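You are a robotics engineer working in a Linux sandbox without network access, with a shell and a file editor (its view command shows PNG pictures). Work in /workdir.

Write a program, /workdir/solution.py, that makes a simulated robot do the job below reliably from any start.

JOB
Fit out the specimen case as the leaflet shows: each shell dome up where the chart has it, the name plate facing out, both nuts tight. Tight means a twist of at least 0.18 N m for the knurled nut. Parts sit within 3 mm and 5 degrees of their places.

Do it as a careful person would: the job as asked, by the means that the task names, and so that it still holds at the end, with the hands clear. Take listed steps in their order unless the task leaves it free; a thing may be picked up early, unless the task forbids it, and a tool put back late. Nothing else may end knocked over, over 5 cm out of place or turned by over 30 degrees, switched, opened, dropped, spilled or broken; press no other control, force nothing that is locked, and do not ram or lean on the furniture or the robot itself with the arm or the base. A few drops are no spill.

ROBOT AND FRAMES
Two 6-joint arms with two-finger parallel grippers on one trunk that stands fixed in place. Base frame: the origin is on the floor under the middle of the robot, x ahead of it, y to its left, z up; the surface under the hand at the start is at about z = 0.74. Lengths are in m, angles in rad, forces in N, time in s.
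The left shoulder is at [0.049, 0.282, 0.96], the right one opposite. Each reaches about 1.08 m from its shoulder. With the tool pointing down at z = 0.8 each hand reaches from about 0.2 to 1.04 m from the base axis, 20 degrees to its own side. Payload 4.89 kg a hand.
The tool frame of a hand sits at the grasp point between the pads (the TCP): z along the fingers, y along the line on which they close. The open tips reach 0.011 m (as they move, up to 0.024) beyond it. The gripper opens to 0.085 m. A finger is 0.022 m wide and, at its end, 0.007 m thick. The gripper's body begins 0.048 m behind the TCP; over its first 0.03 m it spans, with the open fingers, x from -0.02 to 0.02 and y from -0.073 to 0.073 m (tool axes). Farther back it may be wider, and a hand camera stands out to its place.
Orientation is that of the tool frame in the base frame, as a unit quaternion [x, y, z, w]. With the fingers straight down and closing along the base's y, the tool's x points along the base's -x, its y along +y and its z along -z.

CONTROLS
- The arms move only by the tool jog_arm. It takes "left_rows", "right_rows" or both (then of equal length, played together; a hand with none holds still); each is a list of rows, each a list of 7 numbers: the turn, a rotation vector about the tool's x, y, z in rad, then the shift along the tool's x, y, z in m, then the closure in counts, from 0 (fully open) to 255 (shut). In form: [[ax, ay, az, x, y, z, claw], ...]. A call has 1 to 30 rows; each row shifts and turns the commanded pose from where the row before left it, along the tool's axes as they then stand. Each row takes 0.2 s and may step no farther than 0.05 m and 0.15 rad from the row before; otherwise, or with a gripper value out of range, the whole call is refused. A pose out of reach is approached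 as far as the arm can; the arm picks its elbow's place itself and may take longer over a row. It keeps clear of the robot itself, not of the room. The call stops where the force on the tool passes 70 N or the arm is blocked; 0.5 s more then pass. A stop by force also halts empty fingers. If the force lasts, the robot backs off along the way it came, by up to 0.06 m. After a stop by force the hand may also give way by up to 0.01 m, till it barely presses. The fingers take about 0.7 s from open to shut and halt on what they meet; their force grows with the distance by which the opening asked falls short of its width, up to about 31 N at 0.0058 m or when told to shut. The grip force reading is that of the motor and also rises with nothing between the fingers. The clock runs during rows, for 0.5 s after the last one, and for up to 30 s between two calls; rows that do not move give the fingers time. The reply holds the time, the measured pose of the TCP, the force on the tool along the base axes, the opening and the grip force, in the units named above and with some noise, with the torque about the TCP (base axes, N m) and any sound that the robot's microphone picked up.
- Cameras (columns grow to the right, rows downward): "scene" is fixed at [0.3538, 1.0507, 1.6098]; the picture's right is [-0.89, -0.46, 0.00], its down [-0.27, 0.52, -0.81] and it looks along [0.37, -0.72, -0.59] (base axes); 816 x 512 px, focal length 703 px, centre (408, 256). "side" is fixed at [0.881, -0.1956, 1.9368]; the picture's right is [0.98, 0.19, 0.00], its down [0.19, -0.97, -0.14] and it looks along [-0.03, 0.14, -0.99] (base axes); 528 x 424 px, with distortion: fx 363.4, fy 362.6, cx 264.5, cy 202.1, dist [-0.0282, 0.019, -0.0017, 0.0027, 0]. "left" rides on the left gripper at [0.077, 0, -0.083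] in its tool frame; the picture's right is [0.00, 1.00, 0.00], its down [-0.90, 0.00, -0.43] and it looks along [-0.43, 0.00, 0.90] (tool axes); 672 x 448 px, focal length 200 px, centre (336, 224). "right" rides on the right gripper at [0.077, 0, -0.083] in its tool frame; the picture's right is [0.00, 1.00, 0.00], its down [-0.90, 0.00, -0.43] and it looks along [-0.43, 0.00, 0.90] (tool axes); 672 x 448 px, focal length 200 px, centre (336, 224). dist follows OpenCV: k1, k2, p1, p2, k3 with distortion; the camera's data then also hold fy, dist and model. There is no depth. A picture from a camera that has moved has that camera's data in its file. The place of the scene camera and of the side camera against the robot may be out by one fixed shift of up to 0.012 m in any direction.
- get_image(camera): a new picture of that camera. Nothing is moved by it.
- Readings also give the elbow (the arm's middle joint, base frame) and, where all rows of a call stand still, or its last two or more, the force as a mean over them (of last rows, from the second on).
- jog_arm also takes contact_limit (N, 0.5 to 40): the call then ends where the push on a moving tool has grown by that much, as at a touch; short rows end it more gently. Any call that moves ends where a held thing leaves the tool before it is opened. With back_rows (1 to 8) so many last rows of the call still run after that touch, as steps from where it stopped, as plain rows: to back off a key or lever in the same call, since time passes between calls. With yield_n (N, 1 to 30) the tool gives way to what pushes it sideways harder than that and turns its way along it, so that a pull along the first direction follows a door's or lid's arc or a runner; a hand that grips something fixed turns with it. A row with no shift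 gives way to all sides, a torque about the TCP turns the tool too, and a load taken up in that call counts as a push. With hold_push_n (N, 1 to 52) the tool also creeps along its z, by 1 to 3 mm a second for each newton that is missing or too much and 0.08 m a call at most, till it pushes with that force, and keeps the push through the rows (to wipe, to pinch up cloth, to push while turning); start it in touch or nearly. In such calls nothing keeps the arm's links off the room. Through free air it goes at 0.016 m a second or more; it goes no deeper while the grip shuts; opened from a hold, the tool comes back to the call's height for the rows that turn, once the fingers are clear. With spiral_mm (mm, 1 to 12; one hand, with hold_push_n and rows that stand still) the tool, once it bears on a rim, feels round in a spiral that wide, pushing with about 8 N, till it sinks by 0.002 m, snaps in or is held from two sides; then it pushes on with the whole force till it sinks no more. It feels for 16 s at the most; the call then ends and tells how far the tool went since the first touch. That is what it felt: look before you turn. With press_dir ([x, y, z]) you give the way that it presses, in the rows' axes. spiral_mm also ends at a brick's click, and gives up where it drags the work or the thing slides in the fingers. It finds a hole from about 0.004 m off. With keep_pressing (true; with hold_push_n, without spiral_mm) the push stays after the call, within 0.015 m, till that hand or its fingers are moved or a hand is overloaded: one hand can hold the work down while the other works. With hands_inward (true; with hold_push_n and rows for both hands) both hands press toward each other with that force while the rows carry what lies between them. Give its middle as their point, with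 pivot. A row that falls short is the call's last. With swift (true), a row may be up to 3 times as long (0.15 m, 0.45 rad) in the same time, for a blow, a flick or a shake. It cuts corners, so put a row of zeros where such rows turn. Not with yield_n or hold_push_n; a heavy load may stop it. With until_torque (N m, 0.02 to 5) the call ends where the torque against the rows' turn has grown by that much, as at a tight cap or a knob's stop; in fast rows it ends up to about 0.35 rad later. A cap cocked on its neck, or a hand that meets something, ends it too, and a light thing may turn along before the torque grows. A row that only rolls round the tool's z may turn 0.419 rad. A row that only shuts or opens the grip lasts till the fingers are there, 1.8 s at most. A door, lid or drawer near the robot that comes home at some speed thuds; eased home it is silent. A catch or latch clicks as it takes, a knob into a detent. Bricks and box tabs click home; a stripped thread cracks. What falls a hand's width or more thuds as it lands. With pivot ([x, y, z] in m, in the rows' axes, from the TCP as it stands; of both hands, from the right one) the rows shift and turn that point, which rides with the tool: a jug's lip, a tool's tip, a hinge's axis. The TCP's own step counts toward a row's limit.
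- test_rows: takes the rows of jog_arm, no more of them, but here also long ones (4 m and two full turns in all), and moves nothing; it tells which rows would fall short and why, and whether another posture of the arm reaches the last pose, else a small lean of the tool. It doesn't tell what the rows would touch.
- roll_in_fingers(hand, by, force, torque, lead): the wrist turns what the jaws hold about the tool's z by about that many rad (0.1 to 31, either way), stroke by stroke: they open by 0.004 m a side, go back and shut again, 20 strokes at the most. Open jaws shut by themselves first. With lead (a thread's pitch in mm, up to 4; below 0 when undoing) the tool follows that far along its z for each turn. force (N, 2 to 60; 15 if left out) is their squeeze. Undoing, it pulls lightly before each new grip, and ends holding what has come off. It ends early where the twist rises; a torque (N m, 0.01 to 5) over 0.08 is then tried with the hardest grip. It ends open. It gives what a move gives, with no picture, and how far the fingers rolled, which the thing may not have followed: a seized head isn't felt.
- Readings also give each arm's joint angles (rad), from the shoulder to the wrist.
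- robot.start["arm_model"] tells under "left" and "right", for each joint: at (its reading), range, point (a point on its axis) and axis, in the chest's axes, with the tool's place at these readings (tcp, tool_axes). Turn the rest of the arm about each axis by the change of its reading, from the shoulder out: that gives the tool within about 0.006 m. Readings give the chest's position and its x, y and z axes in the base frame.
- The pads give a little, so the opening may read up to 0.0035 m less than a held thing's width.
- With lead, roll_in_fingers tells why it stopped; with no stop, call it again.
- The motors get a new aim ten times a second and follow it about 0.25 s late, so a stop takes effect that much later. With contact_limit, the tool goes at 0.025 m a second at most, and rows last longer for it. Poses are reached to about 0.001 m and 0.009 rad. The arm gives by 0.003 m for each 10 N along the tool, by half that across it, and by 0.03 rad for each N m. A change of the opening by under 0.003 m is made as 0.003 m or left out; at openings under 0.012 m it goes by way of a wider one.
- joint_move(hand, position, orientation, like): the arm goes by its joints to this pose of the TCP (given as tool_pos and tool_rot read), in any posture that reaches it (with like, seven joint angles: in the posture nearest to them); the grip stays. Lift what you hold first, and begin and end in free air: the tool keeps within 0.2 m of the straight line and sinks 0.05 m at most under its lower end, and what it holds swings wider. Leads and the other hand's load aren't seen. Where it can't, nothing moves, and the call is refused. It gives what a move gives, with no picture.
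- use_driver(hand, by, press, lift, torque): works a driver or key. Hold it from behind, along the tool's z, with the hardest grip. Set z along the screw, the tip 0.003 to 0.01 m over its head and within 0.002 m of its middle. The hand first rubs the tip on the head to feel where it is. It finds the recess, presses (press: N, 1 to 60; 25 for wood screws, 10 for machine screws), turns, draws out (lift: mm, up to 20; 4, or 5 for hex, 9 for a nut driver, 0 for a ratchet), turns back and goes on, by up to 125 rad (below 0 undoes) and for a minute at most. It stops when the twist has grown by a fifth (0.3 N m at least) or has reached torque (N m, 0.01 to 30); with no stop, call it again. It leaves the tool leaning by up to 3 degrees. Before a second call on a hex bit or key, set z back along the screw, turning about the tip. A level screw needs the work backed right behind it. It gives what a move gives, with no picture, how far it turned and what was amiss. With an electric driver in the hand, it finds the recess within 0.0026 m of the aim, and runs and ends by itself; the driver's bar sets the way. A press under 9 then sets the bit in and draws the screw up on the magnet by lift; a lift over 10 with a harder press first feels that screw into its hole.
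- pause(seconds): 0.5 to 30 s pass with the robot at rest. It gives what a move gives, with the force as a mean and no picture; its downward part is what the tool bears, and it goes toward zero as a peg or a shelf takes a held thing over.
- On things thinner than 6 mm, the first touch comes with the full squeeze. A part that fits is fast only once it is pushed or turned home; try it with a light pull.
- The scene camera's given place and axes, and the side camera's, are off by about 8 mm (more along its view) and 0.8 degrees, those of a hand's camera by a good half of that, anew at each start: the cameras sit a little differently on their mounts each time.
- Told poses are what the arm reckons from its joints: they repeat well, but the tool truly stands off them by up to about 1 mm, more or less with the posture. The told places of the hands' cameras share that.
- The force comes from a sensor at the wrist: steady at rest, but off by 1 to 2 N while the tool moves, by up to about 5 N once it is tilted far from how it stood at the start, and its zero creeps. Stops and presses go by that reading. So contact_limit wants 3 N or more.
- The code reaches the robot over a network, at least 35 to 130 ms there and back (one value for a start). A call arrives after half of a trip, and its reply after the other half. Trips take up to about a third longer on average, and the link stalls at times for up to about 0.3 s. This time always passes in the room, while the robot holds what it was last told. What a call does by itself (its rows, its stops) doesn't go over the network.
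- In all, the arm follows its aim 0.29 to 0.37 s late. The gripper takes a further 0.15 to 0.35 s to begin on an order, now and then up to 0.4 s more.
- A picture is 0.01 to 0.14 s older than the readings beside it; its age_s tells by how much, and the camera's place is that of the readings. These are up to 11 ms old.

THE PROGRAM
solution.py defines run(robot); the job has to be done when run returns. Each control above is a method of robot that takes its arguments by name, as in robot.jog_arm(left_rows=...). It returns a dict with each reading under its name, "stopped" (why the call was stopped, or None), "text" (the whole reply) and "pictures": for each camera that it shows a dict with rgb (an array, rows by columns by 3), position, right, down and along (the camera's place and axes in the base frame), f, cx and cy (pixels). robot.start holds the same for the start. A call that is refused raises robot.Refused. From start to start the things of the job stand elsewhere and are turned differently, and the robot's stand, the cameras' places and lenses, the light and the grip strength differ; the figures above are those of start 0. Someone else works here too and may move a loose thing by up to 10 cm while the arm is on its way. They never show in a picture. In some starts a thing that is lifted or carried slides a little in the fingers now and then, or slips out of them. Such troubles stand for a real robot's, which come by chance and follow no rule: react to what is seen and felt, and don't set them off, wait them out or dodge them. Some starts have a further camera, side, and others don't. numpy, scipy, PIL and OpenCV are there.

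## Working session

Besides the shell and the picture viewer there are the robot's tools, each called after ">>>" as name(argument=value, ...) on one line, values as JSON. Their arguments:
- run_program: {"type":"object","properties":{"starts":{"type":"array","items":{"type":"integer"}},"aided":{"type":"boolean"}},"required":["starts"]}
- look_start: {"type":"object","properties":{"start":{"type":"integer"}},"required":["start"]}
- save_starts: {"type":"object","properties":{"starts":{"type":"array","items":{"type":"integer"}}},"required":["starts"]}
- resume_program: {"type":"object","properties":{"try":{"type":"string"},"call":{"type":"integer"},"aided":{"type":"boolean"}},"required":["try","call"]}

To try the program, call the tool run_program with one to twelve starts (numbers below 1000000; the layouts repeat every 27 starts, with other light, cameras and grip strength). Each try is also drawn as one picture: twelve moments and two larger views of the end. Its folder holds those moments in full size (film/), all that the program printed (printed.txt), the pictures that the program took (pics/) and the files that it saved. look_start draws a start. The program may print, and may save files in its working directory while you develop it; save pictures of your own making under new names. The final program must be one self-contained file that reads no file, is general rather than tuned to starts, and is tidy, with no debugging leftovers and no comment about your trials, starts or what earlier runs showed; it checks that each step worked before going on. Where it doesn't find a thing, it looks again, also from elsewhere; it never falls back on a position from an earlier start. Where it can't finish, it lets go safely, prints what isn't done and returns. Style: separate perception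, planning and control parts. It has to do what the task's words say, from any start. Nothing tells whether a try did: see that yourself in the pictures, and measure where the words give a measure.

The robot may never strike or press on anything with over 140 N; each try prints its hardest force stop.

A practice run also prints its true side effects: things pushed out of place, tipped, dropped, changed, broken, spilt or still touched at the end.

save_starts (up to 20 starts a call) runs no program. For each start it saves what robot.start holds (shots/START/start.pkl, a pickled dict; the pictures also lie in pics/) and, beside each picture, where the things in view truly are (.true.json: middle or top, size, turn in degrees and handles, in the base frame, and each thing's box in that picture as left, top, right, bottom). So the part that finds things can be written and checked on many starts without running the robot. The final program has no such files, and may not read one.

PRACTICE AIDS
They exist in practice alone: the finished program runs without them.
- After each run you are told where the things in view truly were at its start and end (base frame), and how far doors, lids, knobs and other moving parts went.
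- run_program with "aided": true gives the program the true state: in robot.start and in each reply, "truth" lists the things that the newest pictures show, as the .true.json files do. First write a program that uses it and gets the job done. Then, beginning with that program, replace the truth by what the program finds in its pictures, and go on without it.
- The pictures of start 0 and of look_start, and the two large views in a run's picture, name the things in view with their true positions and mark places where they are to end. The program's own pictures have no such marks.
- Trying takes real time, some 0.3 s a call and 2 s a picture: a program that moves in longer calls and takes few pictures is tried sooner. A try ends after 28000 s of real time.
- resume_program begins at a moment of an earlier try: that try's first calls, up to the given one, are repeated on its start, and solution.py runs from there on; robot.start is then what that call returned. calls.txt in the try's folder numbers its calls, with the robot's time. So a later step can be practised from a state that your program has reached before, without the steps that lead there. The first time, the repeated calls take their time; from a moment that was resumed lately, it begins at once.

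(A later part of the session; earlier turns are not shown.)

```bash
cd /workdir/dev; cat src/d_shells.py src/e_plan.py
```

```text
# ---- Shells and nuts.


def appearance(colours):
    return np.stack([colours.mean(axis=-1), redness(colours), yellowness(colours)], axis=-1)


def disc(inner, outer, step):
    half = int(outer / step)
    radius = np.hypot(*np.mgrid[-half:half + 1, -half:half + 1]) * step
    kernel = ((radius >= inner) & (radius <= outer)).astype(np.float32)
    return kernel / kernel.sum()


def mean_over(image, kernel):
    return cv2.filter2D(image.astype(np.float32), -1, kernel, borderType=cv2.BORDER_CONSTANT)


def colour_match(looks, shell):
    """Near 1 where the colour is the shell's, allowing for shade and for paler or deeper tints."""
    colour = np.array(shell.colour)
    spread = np.array([0.16, 0.04, 0.04]) + np.array([0.2, 0.2, 0.2]) * abs(colour) + 0.08 * np.hypot(*colour[1:])
    return np.exp(-0.25 * (((looks - colour) / spread) ** 2).sum(axis=-1))


def bare_table(looks):
    return (abs(looks[..., 0] + 0.1) < 0.35) & (abs(looks[..., 1]) < 0.06) & (abs(looks[..., 2] - 0.02) < 0.09)


def find_shells(views, shells, blank):
    """Rough places and scores of the shells that lie on the table, by name."""
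    grid = Grid((0.56, -0.7), (1.12, 0.7), 2 * MM)
    core, halo = disc(0, 10 * MM, grid.step), disc(28 * MM, 35 * MM, grid.step)
    points = grid.points(TABLE + 8 * MM)
    scores, count = np.zeros((len(shells), *points.shape[:2])), 0.4
    for view in views:
        colours, valid = top_down(view, grid, TABLE + 8 * MM)
        valid &= ~hidden_behind(points.reshape(-1, 3), view.pose[:3, 3], blank, -3 * MM).reshape(valid.shape)
        looks = appearance(np.log(mean_over(np.exp(colours), core).clip(1e-3)))
        alone = mean_over(bare_table(appearance(cv2.blur(colours, (3, 3)))) & valid, halo)
        alone /= np.maximum(mean_over(valid, halo), 0.4)
        weight = (mean_over(valid, core) > 0.95) * np.minimum(1, 0.3 / np.linalg.norm(points - view.pose[:3, 3], axis=2))
        scores += [weight * alone * ndimage.maximum_filter(colour_match(looks, shell), 3) for shell in shells]
        count = count + weight
    scores = ndimage.gaussian_filter(scores / count, (0, 2, 2))
    best = scores.max(axis=0)
    cells = np.argwhere((best == ndimage.maximum_filter(best, 25)) & (best > 0.08))
    table = ndimage.maximum_filter(scores, (1, 7, 7))[:, cells[:, 0], cells[:, 1]]
    return {shells[k].name: (flat(*grid.place(*cells[j]), 0, TABLE), table[k, j])
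            for k, j in zip(*linear_sum_assignment(-table)) if table[k, j] > 0.08}


def shell_pattern(shell):
    colour = np.array(shell.colour) * (0.5, 1, 1)

    def tint(colours):
        looks = appearance(cv2.GaussianBlur(colours, (0, 0), 1.0)) * (0.5, 1, 1)
        along = looks @ colour / (colour @ colour)
        across = np.linalg.norm(looks - along[..., None] * colour, axis=-1) / np.linalg.norm(colour)
        return 0.5 * (along - 0.7 * across)

    outline = shell.outline()
    tangents = np.roll(outline, -1, axis=0) - np.roll(outline, 1, axis=0)
    return Pattern(0.3 * shell.height * MM, [np.c_[outline, tangents]], tint,
                   [shell.outline(scale, 120) for scale in (0.6, 0.7, 0.8, 0.87, 0.94)],
                   [shell.outline(scale, 120) for scale in (1.06, 1.13, 1.2)])


def locate_piece(view, piece, rough, radius):
    """The pose of a piece that lies within that radius of the rough one, and the score of the match."""
    pattern, ground = NUT_PATTERN if piece in NUTS else shell_pattern(piece), rough[2, 3]
    period = 360 / piece.arms if piece.arms else 180 if piece.oblong else 1
    grid = Grid.around(rough, radius + 32 * MM, 1.2 * MM)
    pose, _ = slide_pattern(pattern, [view], grid, np.arange(0, period, 8) * DEG, ground=ground)
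    yaws = yaw_of(pose) + np.arange(-6, 6.1, 1.5) * DEG if period > 1 else [0]
    return slide_pattern(pattern, [view], Grid.around(pose, 36 * MM, 0.5 * MM), yaws, ground=ground)


NUT_PATTERN = Pattern(
    NUT_HEIGHT, [top_edges(NUT, np.eye(4), NUT_HEIGHT)], yellowness,
    [ring((0, 0, 0), radius * MM, 40)[0][:, :2] for radius in (6, 8, 10, 12)],
    [ring((0, 0, 0), radius * MM, 60)[0][:, :2] for radius in (22, 26)])


def find_nuts(views, blank):
    """Rough places of what looks like a nut on the table, the likeliest first."""
    grid, blank, places = Grid((0.58, -0.85), (1.08, 0.45), 1.5 * MM), list(blank), []
    for _ in range(4):
        pose, score = slide_pattern(NUT_PATTERN, views, grid, [0], blank)
        if score < 0.5:
            break
        places.append(pose)
        blank.append(Body(NUTS[0].bulk, pose))
    return places


def holder_shows(views, case_pose):
    """Whether the foot of the brass holder lies before the wall at -y of that pose."""
    holder = np.array([(x, -84, 3) for x in range(-24, 25, 2)]) * MM
    beside = np.array([(s * x, -84, 3) for x in range(50, 76, 2) for s in (1, -1)]) * MM
    votes = []
    for view in views:
        eye = apply(inverse(case_pose), view.pose[:3, 3])
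        pixels = [view.project(apply(case_pose, points)) for points in (holder, beside)]
        if eye[1] < -0.085 and min(view.sees(p).mean() for p in pixels) > 0.9:
            tints = [np.median(yellowness(np.log(np.maximum(view.sample(p[None]), 0) + 8))) for p in pixels]
            votes.append(tints[0] - tints[1])
    return bool(votes) and np.median(votes) > 0.25


# ======================================================================================
# Planning
# ======================================================================================

SIDES = {"left": 1, "right": -1}
TOOL_DOWN = np.diag([-1.0, 1.0, -1.0])
OPEN = 0.085
CLEAR_Z = TABLE + 0.09
CARRY_Z = TABLE + STUD_TOP + 0.01
CAMERA_BACK = CAMERA_MOUNT[0, 3]


def tool_pose(x, y, z, yaw=0.0, lean=0.0):
    """Fingers down. At yaw 0 they close along y and the camera is on the robot's side; a lean points them ahead."""
    return rigid(turn(yaw * UP) @ turn((0, -lean, 0)) @ TOOL_DOWN, (x, y, z))


def tool_yaw(pose):
    return np.arctan2(-pose[0, 1], pose[1, 1])


def shoulder(side):
    return np.array([0.06, 0.42 * SIDES[side], 0.96])


def within_reach(side, pose):
    """Whether the upper arm and the forearm together span the way to the wrist, and the wrist can roll so far."""
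    wrist = pose[:3, 3] - 0.242 * pose[:3, 2] - shoulder(side)
    bearing = np.arctan2(wrist[1], wrist[0]) + SIDES[side] * np.arcsin(0.134 / max(np.hypot(*wrist[:2]), 0.14))
    outward, sideways = turn(bearing * UP).T[:2]
    offset = np.cross(pose[:3, 2], sideways)
    span = wrist - 0.1 * offset / np.linalg.norm(offset)
    return np.hypot(span @ outward, span[2]) < 0.804 and abs(tool_yaw(pose) - bearing) < 165 * DEG


def pulled_in(side, pose):
    """The pose, moved toward the shoulder as far as reach demands."""
    inward = np.r_[shoulder(side)[:2] - pose[:2, 3], 0]
    for share in np.arange(0, 0.5, 0.002):
        if within_reach(side, shifted(pose, share * inward)):
            return shifted(pose, share * inward)
    return pose


def look_pose(side, place, height, yaw=0.0, lean=0.0):
    """The camera about that high over the place."""
    x, y = place[:2, 3] + CAMERA_BACK * np.array([np.cos(yaw), np.sin(yaw)])
    return pulled_in(side, tool_pose(x, y, TABLE + height + CAMERA_MOUNT[2, 3], yaw, lean))


def grip_at(x, y, z, yaw, lean, gap):
    """The tool in a thing's frame, with the lowest edge of its fingertips at that height."""
    tips = tool_pose(x, y, z + FINGER_HALF_WIDTH * abs(np.sin(lean)), yaw, lean)
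    return shifted(tips, -tip_reach(gap) * tips[:3, 2])


def squared(pose, yaw=-90 * DEG):
    """The pose of a thing that looks the same from both ends, taken the way round that is nearer to the yaw."""
    return pose if abs(wrap(yaw_of(pose) - yaw)) <= 90 * DEG else pose @ flat(0, 0, np.pi)


def first_in_reach(side, grips, poses, lift=0.02):
    """The first grip with which the hand reaches the thing in all these poses, and a little above them."""
    for grip in grips:
        if all(within_reach(side, raised(pose @ grip, height)) for pose in poses for height in (0, lift)):
            return grip
    return None


LEANS = np.arange(0, 36, 3) * DEG


def knob_grips():
    """For a squared lid."""
    return [grip_at(0, 0, 7 * MM, 90 * DEG, lean, 22 * MM) for lean in LEANS]


def wall_grips():
    """For the near wall of a squared case, left of its middle."""
    return [grip_at(x * MM, -74 * MM, 22 * MM, 0, lean, 11 * MM) for lean in LEANS for x in (-52, -72)]


def lid_parking(case_start, case_now):
    """A place for the lid behind the case, on the ground that the case has left free."""
    start, now = squared(case_start), squared(case_now)
    corners = np.array([(x, -0.078, 0) for x in (-0.182, 0.182)])
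    for share in np.arange(0.5, 1.001, 0.02):
        place = flat(*((1 - share) * now[:2, 3] + share * start[:2, 3]),
                     (1 - share) * yaw_of(now) + share * yaw_of(start), TABLE)
        if apply(inverse(now) @ place, corners)[:, 1].min() > 0.1:
            break
    return place


def clearance(points, bodies):
    """The level distance of each point from the nearest of the bodies."""
    least = np.full(len(points), np.inf)
    for body in bodies:
        local, (low, high) = apply(inverse(body.pose), points)[:, :2], body.shape.boxes[0, :, :2]
        least = np.minimum(least, np.linalg.norm(local - np.clip(local, low, high), axis=1))
    return least


def reaches_upright(side, place):
    return all(within_reach(side, tool_pose(*place[:2, 3], TABLE + z)) for z in (0.02, 0.1))


def bearing_of(side, place):
    x, y = place[:2, 3] - shoulder(side)[:2]
    return np.arctan2(y, x)


def least_lean(side, place):
    """How far the hand must lean to reach the place."""
    for lean in np.arange(0, 43, 3) * DEG:
        pose = flat(*place[:2, 3], 0, TABLE) @ grip_at(0.008 * (lean > 0), 0, 0, bearing_of(side, place), lean, 0.04)
        if reaches_upright(side, place) or lean and all(within_reach(side, raised(pose, z)) for z in (0, 0.04)):
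            return lean
    return np.inf


DIAGONAL = 41 * DEG


def closing_yaws(piece):
    """The tool's yaws against a piece with which the fingers hold it firmly."""
    if piece.arms:
        return np.pi / 2 + np.arange(piece.arms) * np.pi / piece.arms
    return np.arange(0, 1 if piece.oblong else 180, 15) * DEG


def release_height(shell):
    """Where the open fingers would be too wide for the cell, only their thin ends go into it."""
    return DIVIDER_HEIGHT - 5.5 * MM if shell.oblong and shell.width > 31 else 0.0


def piece_grip(side, piece, pose, obstacles, yaws=None):
    """The tool's pose for taking a piece with the fingertips on the ground, and the width between the fingers."""
    lean = least_lean(side, pose)
    if lean:
        yaws = bearing_of(side, pose) + np.array([0, -15, 15]) * DEG
    elif yaws is None:
        yaws = yaw_of(pose) + closing_yaws(piece)
    outline = apply(pose, np.c_[piece.outline(), np.zeros(60)])
    options = []
    for yaw in wrap(yaws, np.pi):
        frame = flat(*pose[:2, 3], yaw, pose[2, 3])
        low, high = np.quantile(apply(inverse(frame), outline)[:, 1], (0, 1))
        grip = frame @ grip_at(0.005 * (lean > 0), (low + high) / 2, 0, 0, lean, high - low)
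        fingers = [(x, y, 0) for x in (-0.011, 0.011) for y in (low - 0.02, high + 0.02)]
        room = min(clearance(apply(frame, fingers), obstacles).min(), 0.01)
        options.append((room - 0.001 * abs(yaw) - (not within_reach(side, raised(grip, 0.04))), grip, high - low))
    return max(options, key=lambda option: option[0])[1:]


def tool_for(place, in_hand, yaw):
    """The tool, turned to that yaw or its opposite, such that what it holds is at the place."""
    pose = rigid(turn(wrap(yaw, np.pi) * UP) @ TOOL_DOWN)
    return shifted(pose, place[:3, 3] - (pose @ in_hand)[:3, 3])


def steering_grip(shell, pose, cell):
    """The fingertips astride the dome of a shell, and clear of the walls of its cell."""
    gap, off = 0.5 * shell.width * MM, inverse(cell) @ pose
    yaw = yaw_of(off) if shell.oblong else np.pi / 2 * (abs(off[0, 3]) > abs(off[1, 3]))
    corners = apply(flat(0, 0, yaw), [(s * x, gap / 2 + y, 0) for x, y in ((0.011, 0.007), (0.007, 0.0135)) for s in (1, -1)])
    play = CELL_HALF - 1.5 * MM - abs(corners[:, :2]).max(axis=0)
    tips = cell @ flat(*np.clip(off[:2, 3], -play, play), yaw)
    return flat(*tips[:2, 3], wrap(yaw_of(tips), np.pi), tips[2, 3]) @ grip_at(0, 0, 0.8 * shell.height * MM, 0, 0, gap), gap


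def free_spot(sides, near, obstacles):
    """A clear place on the table that these hands reach upright."""
    points = Grid((0.66, -0.6), (0.9, 0.55), 0.01).points(TABLE).reshape(-1, 3)
    merit = np.minimum(clearance(points, obstacles), 0.06) - 0.03 * np.linalg.norm(points - near[:3, 3], axis=1)
    for point in points[np.argsort(-merit)]:
        if all(reaches_upright(side, rigid(position=point + (0.02, 0, 0))) for side in sides):
            return rigid(position=point)
    return None


def plate_by_corner(x, y, z, lean):
    """The name plate in the frame of the case, by a lower corner that dips and that is tipped toward the wall."""
    return rigid(turn((4 * DEG, 0, 0)) @ turn((0, lean, 0)), (x, y, z)) @ flat(-30 * MM, 0)


MOST_TORQUE = 0.28


def nut_torque(squeeze):
    """Well over the twist that counts as tight, but under that at which fingers of this strength slip."""
    return float(np.clip(0.0105 * squeeze, 0.2, MOST_TORQUE))


def spiral(pose, radius, sink):
    """A way that rubs round the pose in widening turns, sinks meanwhile, and ends in the middle."""
    shares = np.sqrt(np.arange(1, 41) / 40)
    turns = [(radius * k * np.cos(6 * np.pi * k), radius * k * np.sin(6 * np.pi * k), -sink * k * k) for k in shares]
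    return [shifted(pose, shift) for shift in turns] + [raised(pose, -sink)]


def between(start, end, share):
    """A pose on the way; the yaw goes the plain way, never round the back."""
    yaws = tool_yaw(start), tool_yaw(end)
    first, last = (turn(-yaw * UP) @ pose[:3, :3] for yaw, pose in zip(yaws, (start, end)))
    rotation = turn((yaws[0] + share * (yaws[1] - yaws[0])) * UP) @ first @ turn(share * turn_vector(first.T @ last))
    return rigid(rotation, start[:3, 3] + share * (end[:3, 3] - start[:3, 3]))


def way_through(poses, step):
    """The poses, with more between them, so that no step is longer than the rows of a jog may be."""
    way = [poses[0]]
    for start, end in zip(poses, poses[1:]):
        angle = abs(tool_yaw(end) - tool_yaw(start)) + np.arccos(np.clip(start[:3, 2] @ end[:3, 2], -1, 1))
        count = int(max(np.linalg.norm(end[:3, 3] - start[:3, 3]) / step, angle / min(0.14, 4 * step))) + 1
        way += [between(start, end, (k + 1) / count) for k in range(count)]
    return way


def over_the_top(side, start, end, z=CLEAR_Z):
    """Up, across above all that stands on the table, and down to the end."""
    rise = [pulled_in(side, at_height(start, max(z, start[2, 3])))]
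    if start[2, 3] < z and distance(start, rise[0]) > 0:
        rise.insert(0, pulled_in(side, raised(start, 0.02)))
    return rise + [pulled_in(side, at_height(end, max(z, end[2, 3]))), end]


def in_place(piece, pose, place):
    return distance(pose, place) < 2.2 * MM and (not piece.oblong or abs(wrap(yaw_of(inverse(place) @ pose), np.pi)) < 4 * DEG)


def levelled(pose):
    return flat(pose[0, 3], pose[1, 3], yaw_of(pose), pose[2, 3])
```

```bash
cd /workdir/dev; cat src/f_ctl.py src/z_debug.py build.py off.py
```

```text
# ======================================================================================
# Control
# ======================================================================================


class Trouble(Exception):
    """A step didn't work."""


class Hand:
    """One arm with its gripper and camera.

    Jogs are relative, so the commanded pose is tracked in `aim`. The body that the fingers hold is the `load`;
    its pose follows the hand until it is let go or lost.
    """

    DEAD_BAND = np.array([0.0007] * 3 + [0.006] * 3)

    def __init__(self, robot, side):
        self.robot, self.side, self.camera = robot, side, Camera()
        self.load = self.in_hand = None
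        self._read(robot.start)
        self.aim, self.opening = self.pose, self.gap

    def _read(self, reply):
        rotation = Rotation.from_quat(reply[f"{self.side}_tool_rot"]).as_matrix()
        self.pose = rigid(rotation, reply[f"{self.side}_tool_pos"])
        self.gap, self.squeeze = reply[f"{self.side}_finger_gap"], reply[f"{self.side}_finger_force"]
        self.joints = reply[f"{self.side}_joint angles"]
        if self.load:
            self.load.pose = self.pose @ self.in_hand
            if not self.pinching or "left the tool" in (reply["stopped"] or ""):
                self.load = None

    def _call(self, control, **arguments):
        """Returns why the call was stopped, or None."""
        try:
            reply = control(**arguments)
        except self.robot.Refused as refusal:
            raise Trouble(f"the robot refused: {refusal}") from refusal
        self._read(reply)
        return reply["stopped"]

    def offset_from(self, pose):
        """The measured pose less the given one: three shifts and three turns, in the base's axes."""
        return np.r_[self.pose[:3, 3] - pose[:3, 3], turn_vector(self.pose[:3, :3] @ pose[:3, :3].T)]

    def _jog(self, way, **options):
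        """Plays a way that begins at the aim. Returns why it was stopped, or None."""
        claw = int(np.clip(round((0.0853 - self.opening) / 0.000333), 0, 255))
        steps = [inverse(start) @ end for start, end in zip(way, way[1:])]
        rows = [[*map(float, turn_vector(step[:3, :3])), *map(float, step[:3, 3]), claw] for step in steps]
        stopped = self._call(self.robot.jog_arm, **{f"{self.side}_rows": rows}, **options)
        aim = way[-1]
        if stopped:
            passed = way_through(way, 0.0005)
            aim = min(passed, key=lambda pose: np.linalg.norm(self.offset_from(pose) * (1, 1, 1, 0.1, 0.1, 0.1)))
        offset = self.offset_from(aim)
        offset -= np.clip(offset, -self.DEAD_BAND, self.DEAD_BAND)
        self.aim = rigid(turn(offset[3:]) @ aim[:3, :3], aim[:3, 3] + offset[:3])
        return stopped

    def move(self, *poses, step=0.04, **options):
        """Goes through the poses in straight lines. Returns why it was stopped, or None."""
        way = way_through([self.aim, *poses], step)[1:]
        for first in range(0, len(way), 28):
            stopped = self._jog([self.aim] + way[first:first + 28], **options)
            if stopped:
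                return stopped
        return None

    def go(self, *poses, step=0.04):
        """A move through free air, which nothing should stop."""
        stopped = self.move(*poses, step=step)
        if stopped:
            raise Trouble(f"the {self.side} hand was {stopped}")

    def rise(self, height, step=0.04):
        self.go(raised(self.aim, height), step=step)

    def travel(self, pose, z=CLEAR_Z, step=0.04):
        self.go(*over_the_top(self.side, self.aim, pose, z), step=step)

    def tool_at(self, place):
        """The pose of the tool that brings its load to that place."""
        return place @ inverse(self.in_hand)

    def carry(self, pose):
        """Travels with the underside of the load above all that stands on the table."""
        self.check_hold()
        self.travel(pose, CARRY_Z + pose[2, 3] - (pose @ self.in_hand)[2, 3], 0.02)
        self.check_hold()

    def touch(self, pose, limit=4.0, step=0.0025):
        """Feels its way toward the pose. Returns how far short of it the hand ended."""
        stopped = self.move(pose, step=step, contact_limit=limit)
        return float(np.linalg.norm(self.offset_from(pose)[:3])) if stopped else 0.0

    def set_opening(self, opening):
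        self.opening = opening
        if self._jog([self.aim, self.aim]):
            self._jog([self.aim, self.aim])

    @property
    def pinching(self):
        return self.opening == 0 and self.gap > 1.5 * MM

    def grasp(self, body, least, most):
        """Shuts the fingers on a body, whose width between them has to lie within these bounds."""
        self.set_opening(0)
        if not least < self.gap < most:
            self.set_opening(min(self.gap + 0.008, OPEN))
            raise Trouble(f"the {self.side} hand missed its grip")
        self.load, self.in_hand = body, inverse(self.pose) @ body.pose

    def check_hold(self):
        if not self.load:
            raise Trouble(f"the {self.side} hand lost what it held")

    def load_is_at(self, pose):
        """Corrects the grip by what was seen or felt."""
        self.check_hold()
        self.load.pose, self.in_hand = pose, inverse(self.pose) @ pose

    def screw(self, angle, lead, torque):
        """Turns what the jaws hold, stroke by stroke, and ends open. Returns whether the twist stopped it."""
        self.load = None
        stopped = self._call(self.robot.roll_in_fingers, hand=self.side, by=angle, lead=lead, torque=torque)
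        self.aim, self.opening = self.pose, self.gap
        return any(word in (stopped or "") for word in ("torque", "too hard"))

    def unwind(self):
        """Rolls the upright tool back to yaw 0, the way round that the wrist allows."""
        shares = np.linspace(0, 1, 15) * (self.joints[0] - self.joints[-1])
        self._jog([self.aim @ flat(0, 0, share) for share in shares])

    def look(self):
        picture = self.robot.get_image(camera=self.side)["pictures"][self.side]
        return View(picture, self.camera, self.pose[:3, 3], self.gap)


import pickle,os,traceback
def ps(p): return '(%.1f %.1f %.1f yaw %.2f)'%(*(p[:3,3]*1000),yaw_of(p)/DEG)
def ms(c):
    d=inverse(CAMERA_MOUNT)@c.mount;return np.round(np.r_[d[:3,3],turn_vector(d[:3,:3])]*1000,1)
class Spy:
    def __init__(s,r): s.r=r;s.start=r.start;s.Refused=r.Refused;s.n=CALL0;s.truth=None;s.log=open('log.txt','w')
    def __getattr__(s,name):
        def f(**kw):
            o=getattr(s.r,name)(**kw);s.n+=1
            if o.get('pictures'): s.truth=o.get('truth')
            side='left' if 'left_rows' in kw or kw.get('hand')=='left' else 'right'
            if name not in('get_image','test_rows'):
                print(s.n,name,side,len(kw.get(side+'_rows',[])),{k:v for k,v in kw.items() if 'rows' not in k},'t',o['time'],o[side+'_tool_pos'],o[side+'_tool_rot'],'F',o[side+'_ft_force'],'M',o[side+'_moment'],'gap',o[side+'_finger_gap'],o[side+'_finger_force'],o['stopped'],'|',' '.join(l for l in o['text'].split('\n') if not l.startswith(('left_','right_','chest','time'))),file=s.log,flush=True)
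            else: print(s.n,name,kw.get('camera'),file=s.log,flush=True)
            return o
        return f
_print=print
def fmt(x):
    if isinstance(x,(float,np.floating)): return '%.2f'%x
    if isinstance(x,np.ndarray): return str(np.round(x,2))
    return str(x)
def note(*a):
    if a and a[0] is not None: _print('   #',*map(fmt,a),file=SPY[0].log,flush=True)
def print(*a,**k):
    if 'file' not in k and SPY: _print('   #!',*a,file=SPY[0].log,flush=True);a=(SPY[0].n,)+a
    _print(*a,**k)
SPY=[]
_look=Hand.look
def _look2(self):
    v=_look(self);v.n=SPY[0].n
    pickle.dump(dict(rgb=v.rgb.astype(np.uint8),tool=v.tool,mount=v.camera.mount,gap=self.gap,side=self.side,truth=SPY[0].truth),open('v%04d.pkl'%v.n,'wb'));return v
Hand.look=_look2
def dump(job):
    bodies=[]
    def d(o):
        if isinstance(o,Body):
            if not any(o is b for b in bodies): bodies.append(o)
            return ('Body',([k for k,v in globals().items() if v is o.shape]+[o.shape.boxes])[0],o.pose,o.freedom,[o is b for b in bodies].index(True))
        if isinstance(o,Hand): return ('Hand',o.aim,o.opening,o.camera.mount)
        if isinstance(o,list): return ('list',[d(x) for x in o])
        if isinstance(o,dict): return ('dict',{getattr(k,'name',k):d(x) for k,x in o.items()})
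        if isinstance(o,Piece): return ('piece',o.name)
        return ('raw',o)
    return {k:d(v) for k,v in vars(job).items()}
BODIES={}
def undump(d,old=None):
    P={**SHELLS,**{n.name:n for n in NUTS}}
    if d[0]=='Body': return BODIES.setdefault(d[4],Body(globals()[d[1]] if isinstance(d[1],str) else Shape(np.zeros((0,3)),np.zeros((0,3)),d[1]),d[2],d[3]))
    if d[0]=='Hand': old.aim,old.opening,old.camera.mount=d[1:];return old
    if d[0]=='list': return [undump(x) for x in d[1]]
    if d[0]=='dict': return {P.get(k,k):undump(x) for k,x in d[1].items()}
    if d[0]=='piece': return P[d[1]]
    return d[1]
def _cp(job,name):
    pickle.dump((SPY[0].n,dump(job)),open('state_%s.pkl'%name.replace(' ','_'),'wb'));note('DONE',name)
Job.checkpoint=_cp
def _diag(job,strip):
    if getattr(job,'diag',None)!=id(strip):
        job.diag=id(strip);p=job.right.pose
        for dx,dy,yaw in ((0,0,0),(0,.08,-60),(0,-.08,60)): job.look_from(job.right,look_pose('right',shifted(p,(dx,dy,0)),.22,yaw*DEG))
Job.diagnose=_diag
def _true(job,piece,pose):
    for t in SPY[0].truth or []:
        if t['name']==piece.name:
            P=flat(*t['centre'][:2],t['yaw']*DEG,t['foot_top_z'][0]);return 'TRUE '+ps(inverse(job.case.pose)@P)+' tilt %s'%t['tilt']
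    return ''
Job.true=_true
def final(job,name='final'):
    import json
    o=SPY[0].get_image(camera='scene');json.dump(o.get('truth'),open(name+'.json','w'))
def run(robot):
    SPY.clear();BODIES.clear();SPY.append(Spy(robot));job=Job(SPY[0])
    if STATE:
        import base64
        for k,d in pickle.loads(base64.b64decode(STATE)).items(): setattr(job,k,undump(d,getattr(job,k,None)))
    try:
        for st in STAGES:
            if '\n' in st: exec(st,dict(globals(),job=job,self=job,R=job.right,L=job.left));continue
            first,last=st.replace('_',' ').split(':');on=not first
            for name,*rest in job.steps():
                on=on or name==first
                if on and not job.keep_trying(name,*rest):
                    print('FAILED',name)
                    if name[:4] in('find','brin','cali') or name=='lid': break
                if name=='name plate': job.park(job.right);final(job,'open')
                if name==last: break
        for h in (job.left,job.right): job.park(h)
        final(job)
    except Exception: print(traceback.format_exc()[-700:])
# python3 build.py stage1,stage2 [state.pkl]   |  python3 build.py final
import sys,glob,pickle,base64
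src=''.join(open(f).read() for f in sorted(glob.glob('/workdir/dev/src/[a-y]_*.py')))
if sys.argv[1]=='final': src=''.join(l for l in src.splitlines(True) if not l.lstrip().startswith('note(')).rstrip()+'\n'
else:
    st,n=None,0
    if len(sys.argv)>2:
        n,d=pickle.load(open(sys.argv[2],'rb'));n=int(sys.argv[3]) if len(sys.argv)>3 else n;st=base64.b64encode(pickle.dumps(d)).decode();print('resume at call',n)
    stages=[open(s[1:]).read() if s[0]=='@' else s for s in sys.argv[1].split(',')]
    src+=f"STAGES={stages!r}\nSTATE={st!r}\nCALL0={n}\n"+open('/workdir/dev/src/z_debug.py').read()
open('/workdir/solution.py','w').write(src);compile(src,'s','exec')
# offline helpers
import glob,pickle,json,sys,time,os
for _f in sorted(glob.glob('/workdir/dev/src/[a-y]_*.py')): exec(compile(open(_f).read(),_f,'exec'))
def V(f,cam):
    p=pickle.load(open(f,'rb'));return View(p,cam,p['tp'],p['gap'])
def truth(s):
    out={}
    for f in glob.glob(f'/workdir/shots/{s}/pics/*.true.json'):
        d=json.load(open(f));d=d if isinstance(d,list) else d.get('things',d)
        for t in d: out[(t['name'],tuple(t['centre']))]=t
    return list(out.values())
def draw(view,bodies,sc=2):
    im=cv2.resize(view.rgb[:,:,::-1].astype(np.uint8),None,fx=sc,fy=sc,interpolation=cv2.INTER_CUBIC)
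    for b in bodies:
        P=apply(b.pose,b.shape.points);uv=view.project(P);ok=view.sees(uv)&~hidden_behind(P,view.pose[:3,3],bodies)
        for u in uv[ok]: cv2.circle(im,tuple(np.round((u+.5)*sc-.5).astype(int)),1,(255,0,0),-1)
    return np.ascontiguousarray(im[::-1,::-1])
def sheet(ims,cols,name='a'):
    ims=list(ims)
    while len(ims)%cols: ims.append(ims[0]*0)
    cv2.imwrite(f'/workdir/v/{name}.png',np.vstack([np.hstack(ims[i:i+cols]) for i in range(0,len(ims),cols)]))
def ps(p): return '(%.1f %.1f %.1f yaw %.2f)'%(*(p[:3,3]*1000),yaw_of(p)/DEG)
def ms(c):
    d=inverse(CAMERA_MOUNT)@c.mount;return np.round(np.r_[d[:3,3],turn_vector(d[:3,:3])]*1000,1)
def W(run,n):
    f=glob.glob(f'/workdir/runs/{run}*/v{n:04d}.pkl')[0];d=pickle.load(open(f,'rb'));c=Camera();c.mount=d['mount']
    Rc=d['tool'][:3,:3]@CAMERA_MOUNT[:3,:3]
    return View(dict(rgb=d['rgb'],right=Rc[:,0],down=Rc[:,1],along=Rc[:,2],f=200.1,cx=336,cy=224),c,d['tool'][:3,3],d['gap'])
def state(run,st): return pickle.load(open(glob.glob(f'/workdir/runs/{run}*/state_{st}.pkl')[0],'rb'))[1]
```

```bash
cd /workdir/dev; sed -n 1,300p src/g_job.py
```

```text
# ======================================================================================
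# The job
# ======================================================================================

NEAR_TABLE = np.array([0.02, 0.02, 0.001, 0.003, 0.003, 0.1])
LID_IN_FINGERS = np.array([0.003, 0.003, 0.003, 0.03, 0.02, 0.03])
STRIP_IN_FINGERS = np.array([0, 0.001, 0, 0, 0, 0.01])
LID_SLIDES = steps_within((0, 6 * MM, 6 * MM, 6 * DEG, 0, 9 * DEG), (1, 7, 7, 9, 1, 37))


class Job:
    def __init__(self, robot):
        self.left, self.right = Hand(robot, "left"), Hand(robot, "right")
        self.case = self.case_start = self.work = self.lid = self.rack = None
        self.strips, self.in_rack, self.seated = [], [], []
        self.pieces, self.on_studs = {}, {}

    # ---- Shared steps

    def park(self, hand):
        pose = tool_pose(0.56, 0.5 * SIDES[hand.side], 0.98)
        if distance(hand.aim, pose) > 0.01:
            hand.opening = OPEN
            hand.travel(pose)

    def take_turn(self, hand):
        """Gets the other hand out of the way."""
        self.park(self.left if hand is self.right else self.right)
        return hand

    def look_from(self, hand, pose):
        hand.opening = OPEN
        hand.travel(pulled_in(hand.side, pose))
        return hand.look()

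    def refit(self, body, view, others=()):
        """Finds the case or the lid again, near where it was or farther off."""
        start, body.freedom = body.pose, NEAR_TABLE
        pattern, name = (CASE_PATTERN, "case") if body is self.case else (LID_PATTERN, "lid")
        for radius in (0, 0.33):
            if radius:
                yaws = yaw_of(start) + np.arange(-20, 20.1, 1.5) * DEG
                body.pose, _ = slide_pattern(pattern, [view], Grid.around(start, radius, 2 * MM), yaws,
                                             ground=start[2, 3])
            fit([body, *others], [view], (6, 4, 2.5, 1.5, 1.5))
            note("refit", name, radius, ps(body.pose), body.support, body.seen, "moved", distance(start, body.pose) / MM)
            if body.seen > 40 and body.support > (0.45 if distance(start, body.pose) < 3 * MM else 0.72):
                body.pose = at_height(levelled(body.pose), start[2, 3])
                return
        body.pose = start
        raise Trouble(f"the {name} is not where it was")

    def obstacles(self, but=None):
        return ([Body(CASE_BULK, self.case.pose), Body(LID_BULK, self.lid.pose), Body(RACK_BULK, self.rack)]
                + [body for piece, body in self.pieces.items() if piece is not but])

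    def in_case(self, pose):
        return clearance(pose[None, :3, 3], self.obstacles()[:1])[0] == 0

    def on_ground(self, pose):
        """The level pose on what lies below this one."""
        under = [clearance(pose[None, :3, 3], [body])[0] == 0 for body in self.obstacles()[:3]]
        heights = np.array([TABLE + CASE_FLOOR, self.lid.pose[2, 3] + GLASS_TOP, TABLE + RACK_TOP])
        return at_height(levelled(pose), heights[under].max(initial=TABLE))

    # ---- Getting to know the table

    def find_case(self):
        for x, y in ((0.82, -0.08), (0.74, -0.2), (0.8, 0.06), (0.8, -0.35)):
            view = self.look_from(self.right, tool_pose(x, y, 0.98))
            pose, score = find_pattern(CASE_PATTERN, [view], -90 * DEG)
            note("search", ps(pose), score)
            if score > 0.5:
                return pose, view
        raise Trouble("the case wasn't found")

    def calibrated(self, views, rough):
        case = calibrate(views, rough)
        note("camera", ms(views[0].camera), case.support, ps(case.pose))
        if case.support < 0.75:
            raise Trouble("a camera could not be calibrated")
        return case

    def survey(self):
        self.take_turn(self.right)
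        rough, first = self.find_case()
        x, y = rough[:2, 3]
        stations = ((-0.11, -0.32, 0.97, 0), (-0.12, -0.05, 0.89, 0), (-0.13, -0.06, 0.92, -80), (-0.13, 0.02, 0.92, 80))
        views = [first] + [self.look_from(self.right, tool_pose(x + dx, y + dy, z, yaw * DEG))
                           for dx, dy, z, yaw in stations]
        self.case = self.calibrated(views, rough)
        if not holder_shows(views, self.case.pose):
            self.case.pose = self.case.pose @ flat(0, 0, np.pi)

        self.lid = Body(LID, find_pattern(LID_PATTERN, views[:1], -90 * DEG, [self.case])[0], ON_TABLE)
        self.refit(self.lid, views[0])
        self.case_start, self.work = self.case.pose, self.lid.pose
        self.rack, score = find_pattern(RACK_PATTERN, views[:3], 0, [self.case])
        note("case", ps(self.case.pose), "rack", ps(self.rack), score)
        if score < 0.5:
            raise Trouble("the rack wasn't found")
        self.strips = ([Body(LONG_DIVIDER, self.rack @ RACK_LONG, ON_TABLE / 5)]
                       + [Body(SHORT_DIVIDER, self.rack @ pose, ON_TABLE / 5) for pose in RACK_SHORTS]
                       + [Body(PLATE, self.rack @ RACK_PLATE, ON_TABLE / 5)])
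        self.in_rack = list(self.strips)
        fit(self.in_rack, views[:2], (2.5, 2, 1.5))

        self.take_turn(self.left)
        stations = ((-0.12, 0.12, 0.9, 0), (-0.14, 0.12, 0.92, -80), (-0.14, 0.14, 0.92, 70), (-0.11, 0.26, 0.96, 0))
        self.calibrated([self.look_from(self.left, tool_pose(x + dx, y + dy, z, yaw * DEG))
                         for dx, dy, z, yaw in stations], self.case.pose)

    # ---- The lid and the case change places, so that the hands can work upright on the case

    def grip_knob(self, target):
        """Grips the lid such that the hand can bring it to the target."""
        hand = self.take_turn(self.right)
        height = 0.19 + self.lid.pose[2, 3] - TABLE
        self.refit(self.lid, self.look_from(hand, look_pose("right", self.lid.pose, height)))
        grip = first_in_reach("right", knob_grips(), [self.lid.pose, target], 0.05)
        if grip is None:
            raise Trouble("the lid is out of reach")
        hand.opening = 0.04
        hand.travel(raised(self.lid.pose @ grip, 0.025), CLEAR_Z + 0.02)
        if hand.touch(self.lid.pose @ grip) > 4 * MM:
            raise Trouble("the fingers met the lid from above")
        hand.grasp(self.lid, 19 * MM, 26 * MM)
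        return hand

    def see_case_from_left(self):
        self.refit(self.case, self.look_from(self.left, look_pose("left", shifted(self.case.pose, (0, 0.1, 0)), 0.2)))

    def drag_case(self, target):
        hand, start = self.left, squared(self.case.pose)
        grip = first_in_reach("left", wall_grips(), [start, target], 0.03)
        if grip is None:
            raise Trouble("the case is out of reach")
        hand.opening = 0.03
        hand.travel(raised(start @ grip, 0.03))
        if hand.touch(start @ grip) < 3 * MM:
            hand.grasp(self.case, 7 * MM, 15 * MM)
            hand.move(target @ grip, step=0.01, contact_limit=12)
            hand.set_opening(0.03)
            self.case.pose = at_height(levelled(self.case.pose), TABLE)
        hand.rise(0.04)

    def bring_case_near(self):
        hand = self.grip_knob(squared(self.case_start))
        aside = hand.tool_at(shifted(self.work, (0.02, -0.22, 0.066)))
        hand.carry(aside)
        for attempt in range(4):
            self.see_case_from_left()
            if distance(self.case.pose, self.work) < 0.015:
                break
            if attempt == 3:
                raise Trouble("the case could not be drawn near")
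            self.drag_case(self.work)
        self.park(self.left)
        parking = lid_parking(self.case_start, self.case.pose)
        note("work", ps(self.work), "case", ps(self.case.pose), "parking", ps(parking))
        hand.carry(raised(hand.tool_at(parking), 0.008))
        hand.touch(raised(hand.tool_at(parking), -0.004), 3)
        hand.set_opening(0.04)
        hand.rise(0.03)
        self.lid.pose = parking

    def recalibrate(self, hand):
        """Sharpens the calibration with pictures from close by."""
        self.take_turn(hand)
        side = SIDES[hand.side]
        stations = ((0.08 * side, 0.2, 0), (0.04 * side, 0.16, -85 * side), (-0.06 * side, 0.17, 0), (0, 0.16, 85 * side))
        views = [self.look_from(hand, look_pose(hand.side, shifted(self.case.pose, (0, dy, 0)), height, yaw * DEG))
                 for dy, height, yaw in stations]
        self.refit(self.case, views[0])
        self.case.pose = self.calibrated(views, self.case.pose).pose

    # ---- Dividers and name plate

    def grip_strip(self, hand, strip, grip):
        """Takes a standing strip by its faces."""
        hand.opening = 0.018
        hand.travel(raised(strip.pose @ grip, 0.022))
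        if hand.touch(strip.pose @ grip, step=0.004) > 2 * MM:
            raise Trouble("the fingers met a part from above")
        hand.grasp(strip, 2.5 * MM, 6.5 * MM)

    def take_strip(self, strip, grip):
        hand = self.take_turn(self.right)
        if strip not in self.in_rack:
            note(self.diagnose(strip))
            raise Trouble("a part has left the rack")
        view = self.look_from(hand, look_pose("right", strip.pose @ flat(-0.03, 0), 0.175, tool_yaw(strip.pose @ grip)))
        fit(self.in_rack, [view], (3, 2, 1.5, 1.5))
        note("rack fit", ps(strip.pose), strip.support)
        if strip.support < 0.55:
            raise Trouble("a part is not in its place in the rack")
        self.grip_strip(hand, strip, grip)
        self.in_rack.remove(strip)
        hand.rise(0.015, 0.008)
        return hand

    def line_up(self, hand, seat, tolerance, landmark=None):
        """Corrects the hand until a picture shows its load in line with the seat, a pose in the case."""
        for _ in range(4):
            hand.check_hold()
            part, view = hand.load, hand.look()
            part.pose = view.tool @ hand.in_hand
            if part is self.lid:
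                hunt(part, view, LID_SLIDES, KNOB_MIDDLE)
            self.refit(self.case, view, [part, *self.seated])
            if landmark:
                part.pose = part.pose @ flat(end_shift(view, part, landmark, 12 * MM) or 0, 0)
            hand.in_hand, place = inverse(view.tool) @ part.pose, self.case.pose @ seat
            off = inverse(place) @ part.pose
            note("part", ps(off), part.support, part.seen, "grip", ps(inverse(hand.in_hand)), "tilt", turn_vector(off[:3, :3])[:2] / DEG)
            if abs(off[:2, 3]).max() < tolerance and abs(yaw_of(off)) < tolerance / 0.12:
                return
            hand.go(at_height(place, 0) @ inverse(at_height(levelled(part.pose), 0)) @ view.tool)

    def rest_on_walls(self, hand, force):
        """Presses the strip that the hand holds on the walls below, which sets it level in the fingers."""
        if not hand.touch(raised(hand.aim, -0.022), force):
            raise Trouble("a part didn't come to rest on the walls")
        hand.load_is_at(at_height(levelled(hand.pose @ hand.in_hand), TABLE + CASE_TOP))

    def seat_divider(self, hand, seat, landmark):
        """Rubs a divider into its slots."""
        rim, beside = CASE_TOP - CASE_FLOOR, seat @ flat(0, 9 * MM)
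        hand.carry(raised(hand.tool_at(self.case.pose @ beside), rim + 0.012))
        divider = hand.load
        divider.freedom = STRIP_IN_FINGERS
        self.line_up(hand, beside, 1.5 * MM, landmark)
        self.rest_on_walls(hand, 6)
        above = raised(hand.tool_at(self.case.pose @ seat), rim + 0.004)
        hand.go(raised(hand.aim, 0.004), above, step=0.005)
        self.line_up(hand, seat, 0.7 * MM, landmark)
        hand.rise(-0.0055, 0.003)
        for _ in range(3):
            hand.go(*spiral(hand.aim, 2.2 * MM, 3 * MM))
            hand.touch(at_height(hand.aim, above[2, 3] - rim - 0.008), 8, 0.004)
            hand.check_hold()
            note("left", (divider.pose[2, 3] - TABLE - CASE_FLOOR) / MM, "grip", ps(inverse(self.case.pose @ seat) @ hand.pose))
            if divider.pose[2, 3] < TABLE + CASE_FLOOR + 4 * MM:
                hand.set_opening(0.016)
                hand.rise(0.04)
                self.seated.append(Body(divider.shape, self.case.pose @ seat))
                return
        raise Trouble("a divider didn't go down into its slots")

    def fit_long(self):
        seat = inverse(self.case.pose) @ squared(self.case.pose @ SEAT_LONG, 90 * DEG)
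        self.seat_divider(self.take_strip(self.strips[0], grip_at(0, 0, 9 * MM, 0, 0, 5 * MM)), seat, -94 * MM)

    def fit_short(self, number):
        seat = sorted(SEAT_SHORTS, key=lambda seat: -(self.case.pose @ seat)[1, 3])[number]
        seat = inverse(self.case.pose) @ squared(self.case.pose @ seat, 0)
        hand = self.take_strip(self.strips[1 + number], grip_at(17 * MM, 0, 9 * MM, 0, 0, 5 * MM))
        self.seat_divider(hand, seat, -72.5 * MM)

    def insert_plate(self, hand):
        """One corner goes down the wall into the holder and on to its end; the other follows, and the plate drops."""
        on_wall = flat(0, -76 * MM, 0, CASE_TOP + 0.012)
        hand.carry(hand.tool_at(self.case.pose @ on_wall))
        self.refit(self.case, hand.look(), self.seated)
        hand.go(hand.tool_at(self.case.pose @ on_wall))
        self.rest_on_walls(hand, 8)

        def corner_at(x, y, z, lean=6 * DEG):
            return hand.tool_at(self.case.pose @ plate_by_corner(x * MM, y * MM, z * MM, lean))

        hand.go(raised(hand.aim, 0.003), corner_at(24.5, -85, 41), corner_at(24.5, -85, 28), step=0.005)
        hand.go(corner_at(24.5, -80.2, 28), step=0.002)
        short = hand.touch(corner_at(24.5, -80.2, 21.5), 6, 0.0015)
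        note("corner in", short / MM)
        if short > 1.5 * MM:
            hand.go(corner_at(24.5, -85, 28), corner_at(24.5, -85, 45), step=0.005)
            return False
        short = hand.touch(corner_at(36, -80.2, 21.5), 3, 0.001)
        end = 36.7 - short / MM
        note("end", end)
        hand.go(corner_at(end, -80.5, 21.5, 0), step=0.001)
        hand.touch(corner_at(end, -80.8, 14, 0), 4, 0.001)
        hand.check_hold()
        note("plate", ps(inverse(self.case.pose @ SEAT_PLATE) @ hand.load.pose))
        hand.rise(0.001)
        hand.set_opening(0.015)
        return True

    def fit_plate(self):
        plate = self.strips[5]
        hand = self.take_strip(plate, grip_at(0, 0, PLATE_HEIGHT - 7 * MM, 0, 0, 4 * MM))
        for _ in range(4):
            if not self.insert_plate(hand):
                continue
            probe = self.case.pose @ SEAT_PLATE @ grip_at(0, 9 * MM, PLATE_HEIGHT, 0, 0, 0.015)
            hand.go(raised(hand.aim, 0.018), raised(probe, 0.022))
            proud = hand.touch(raised(probe, -0.004), 5) - 4 * MM
            hand.rise(0.03)
            note("proud", proud / MM)
            if proud < -3 * MM:
```

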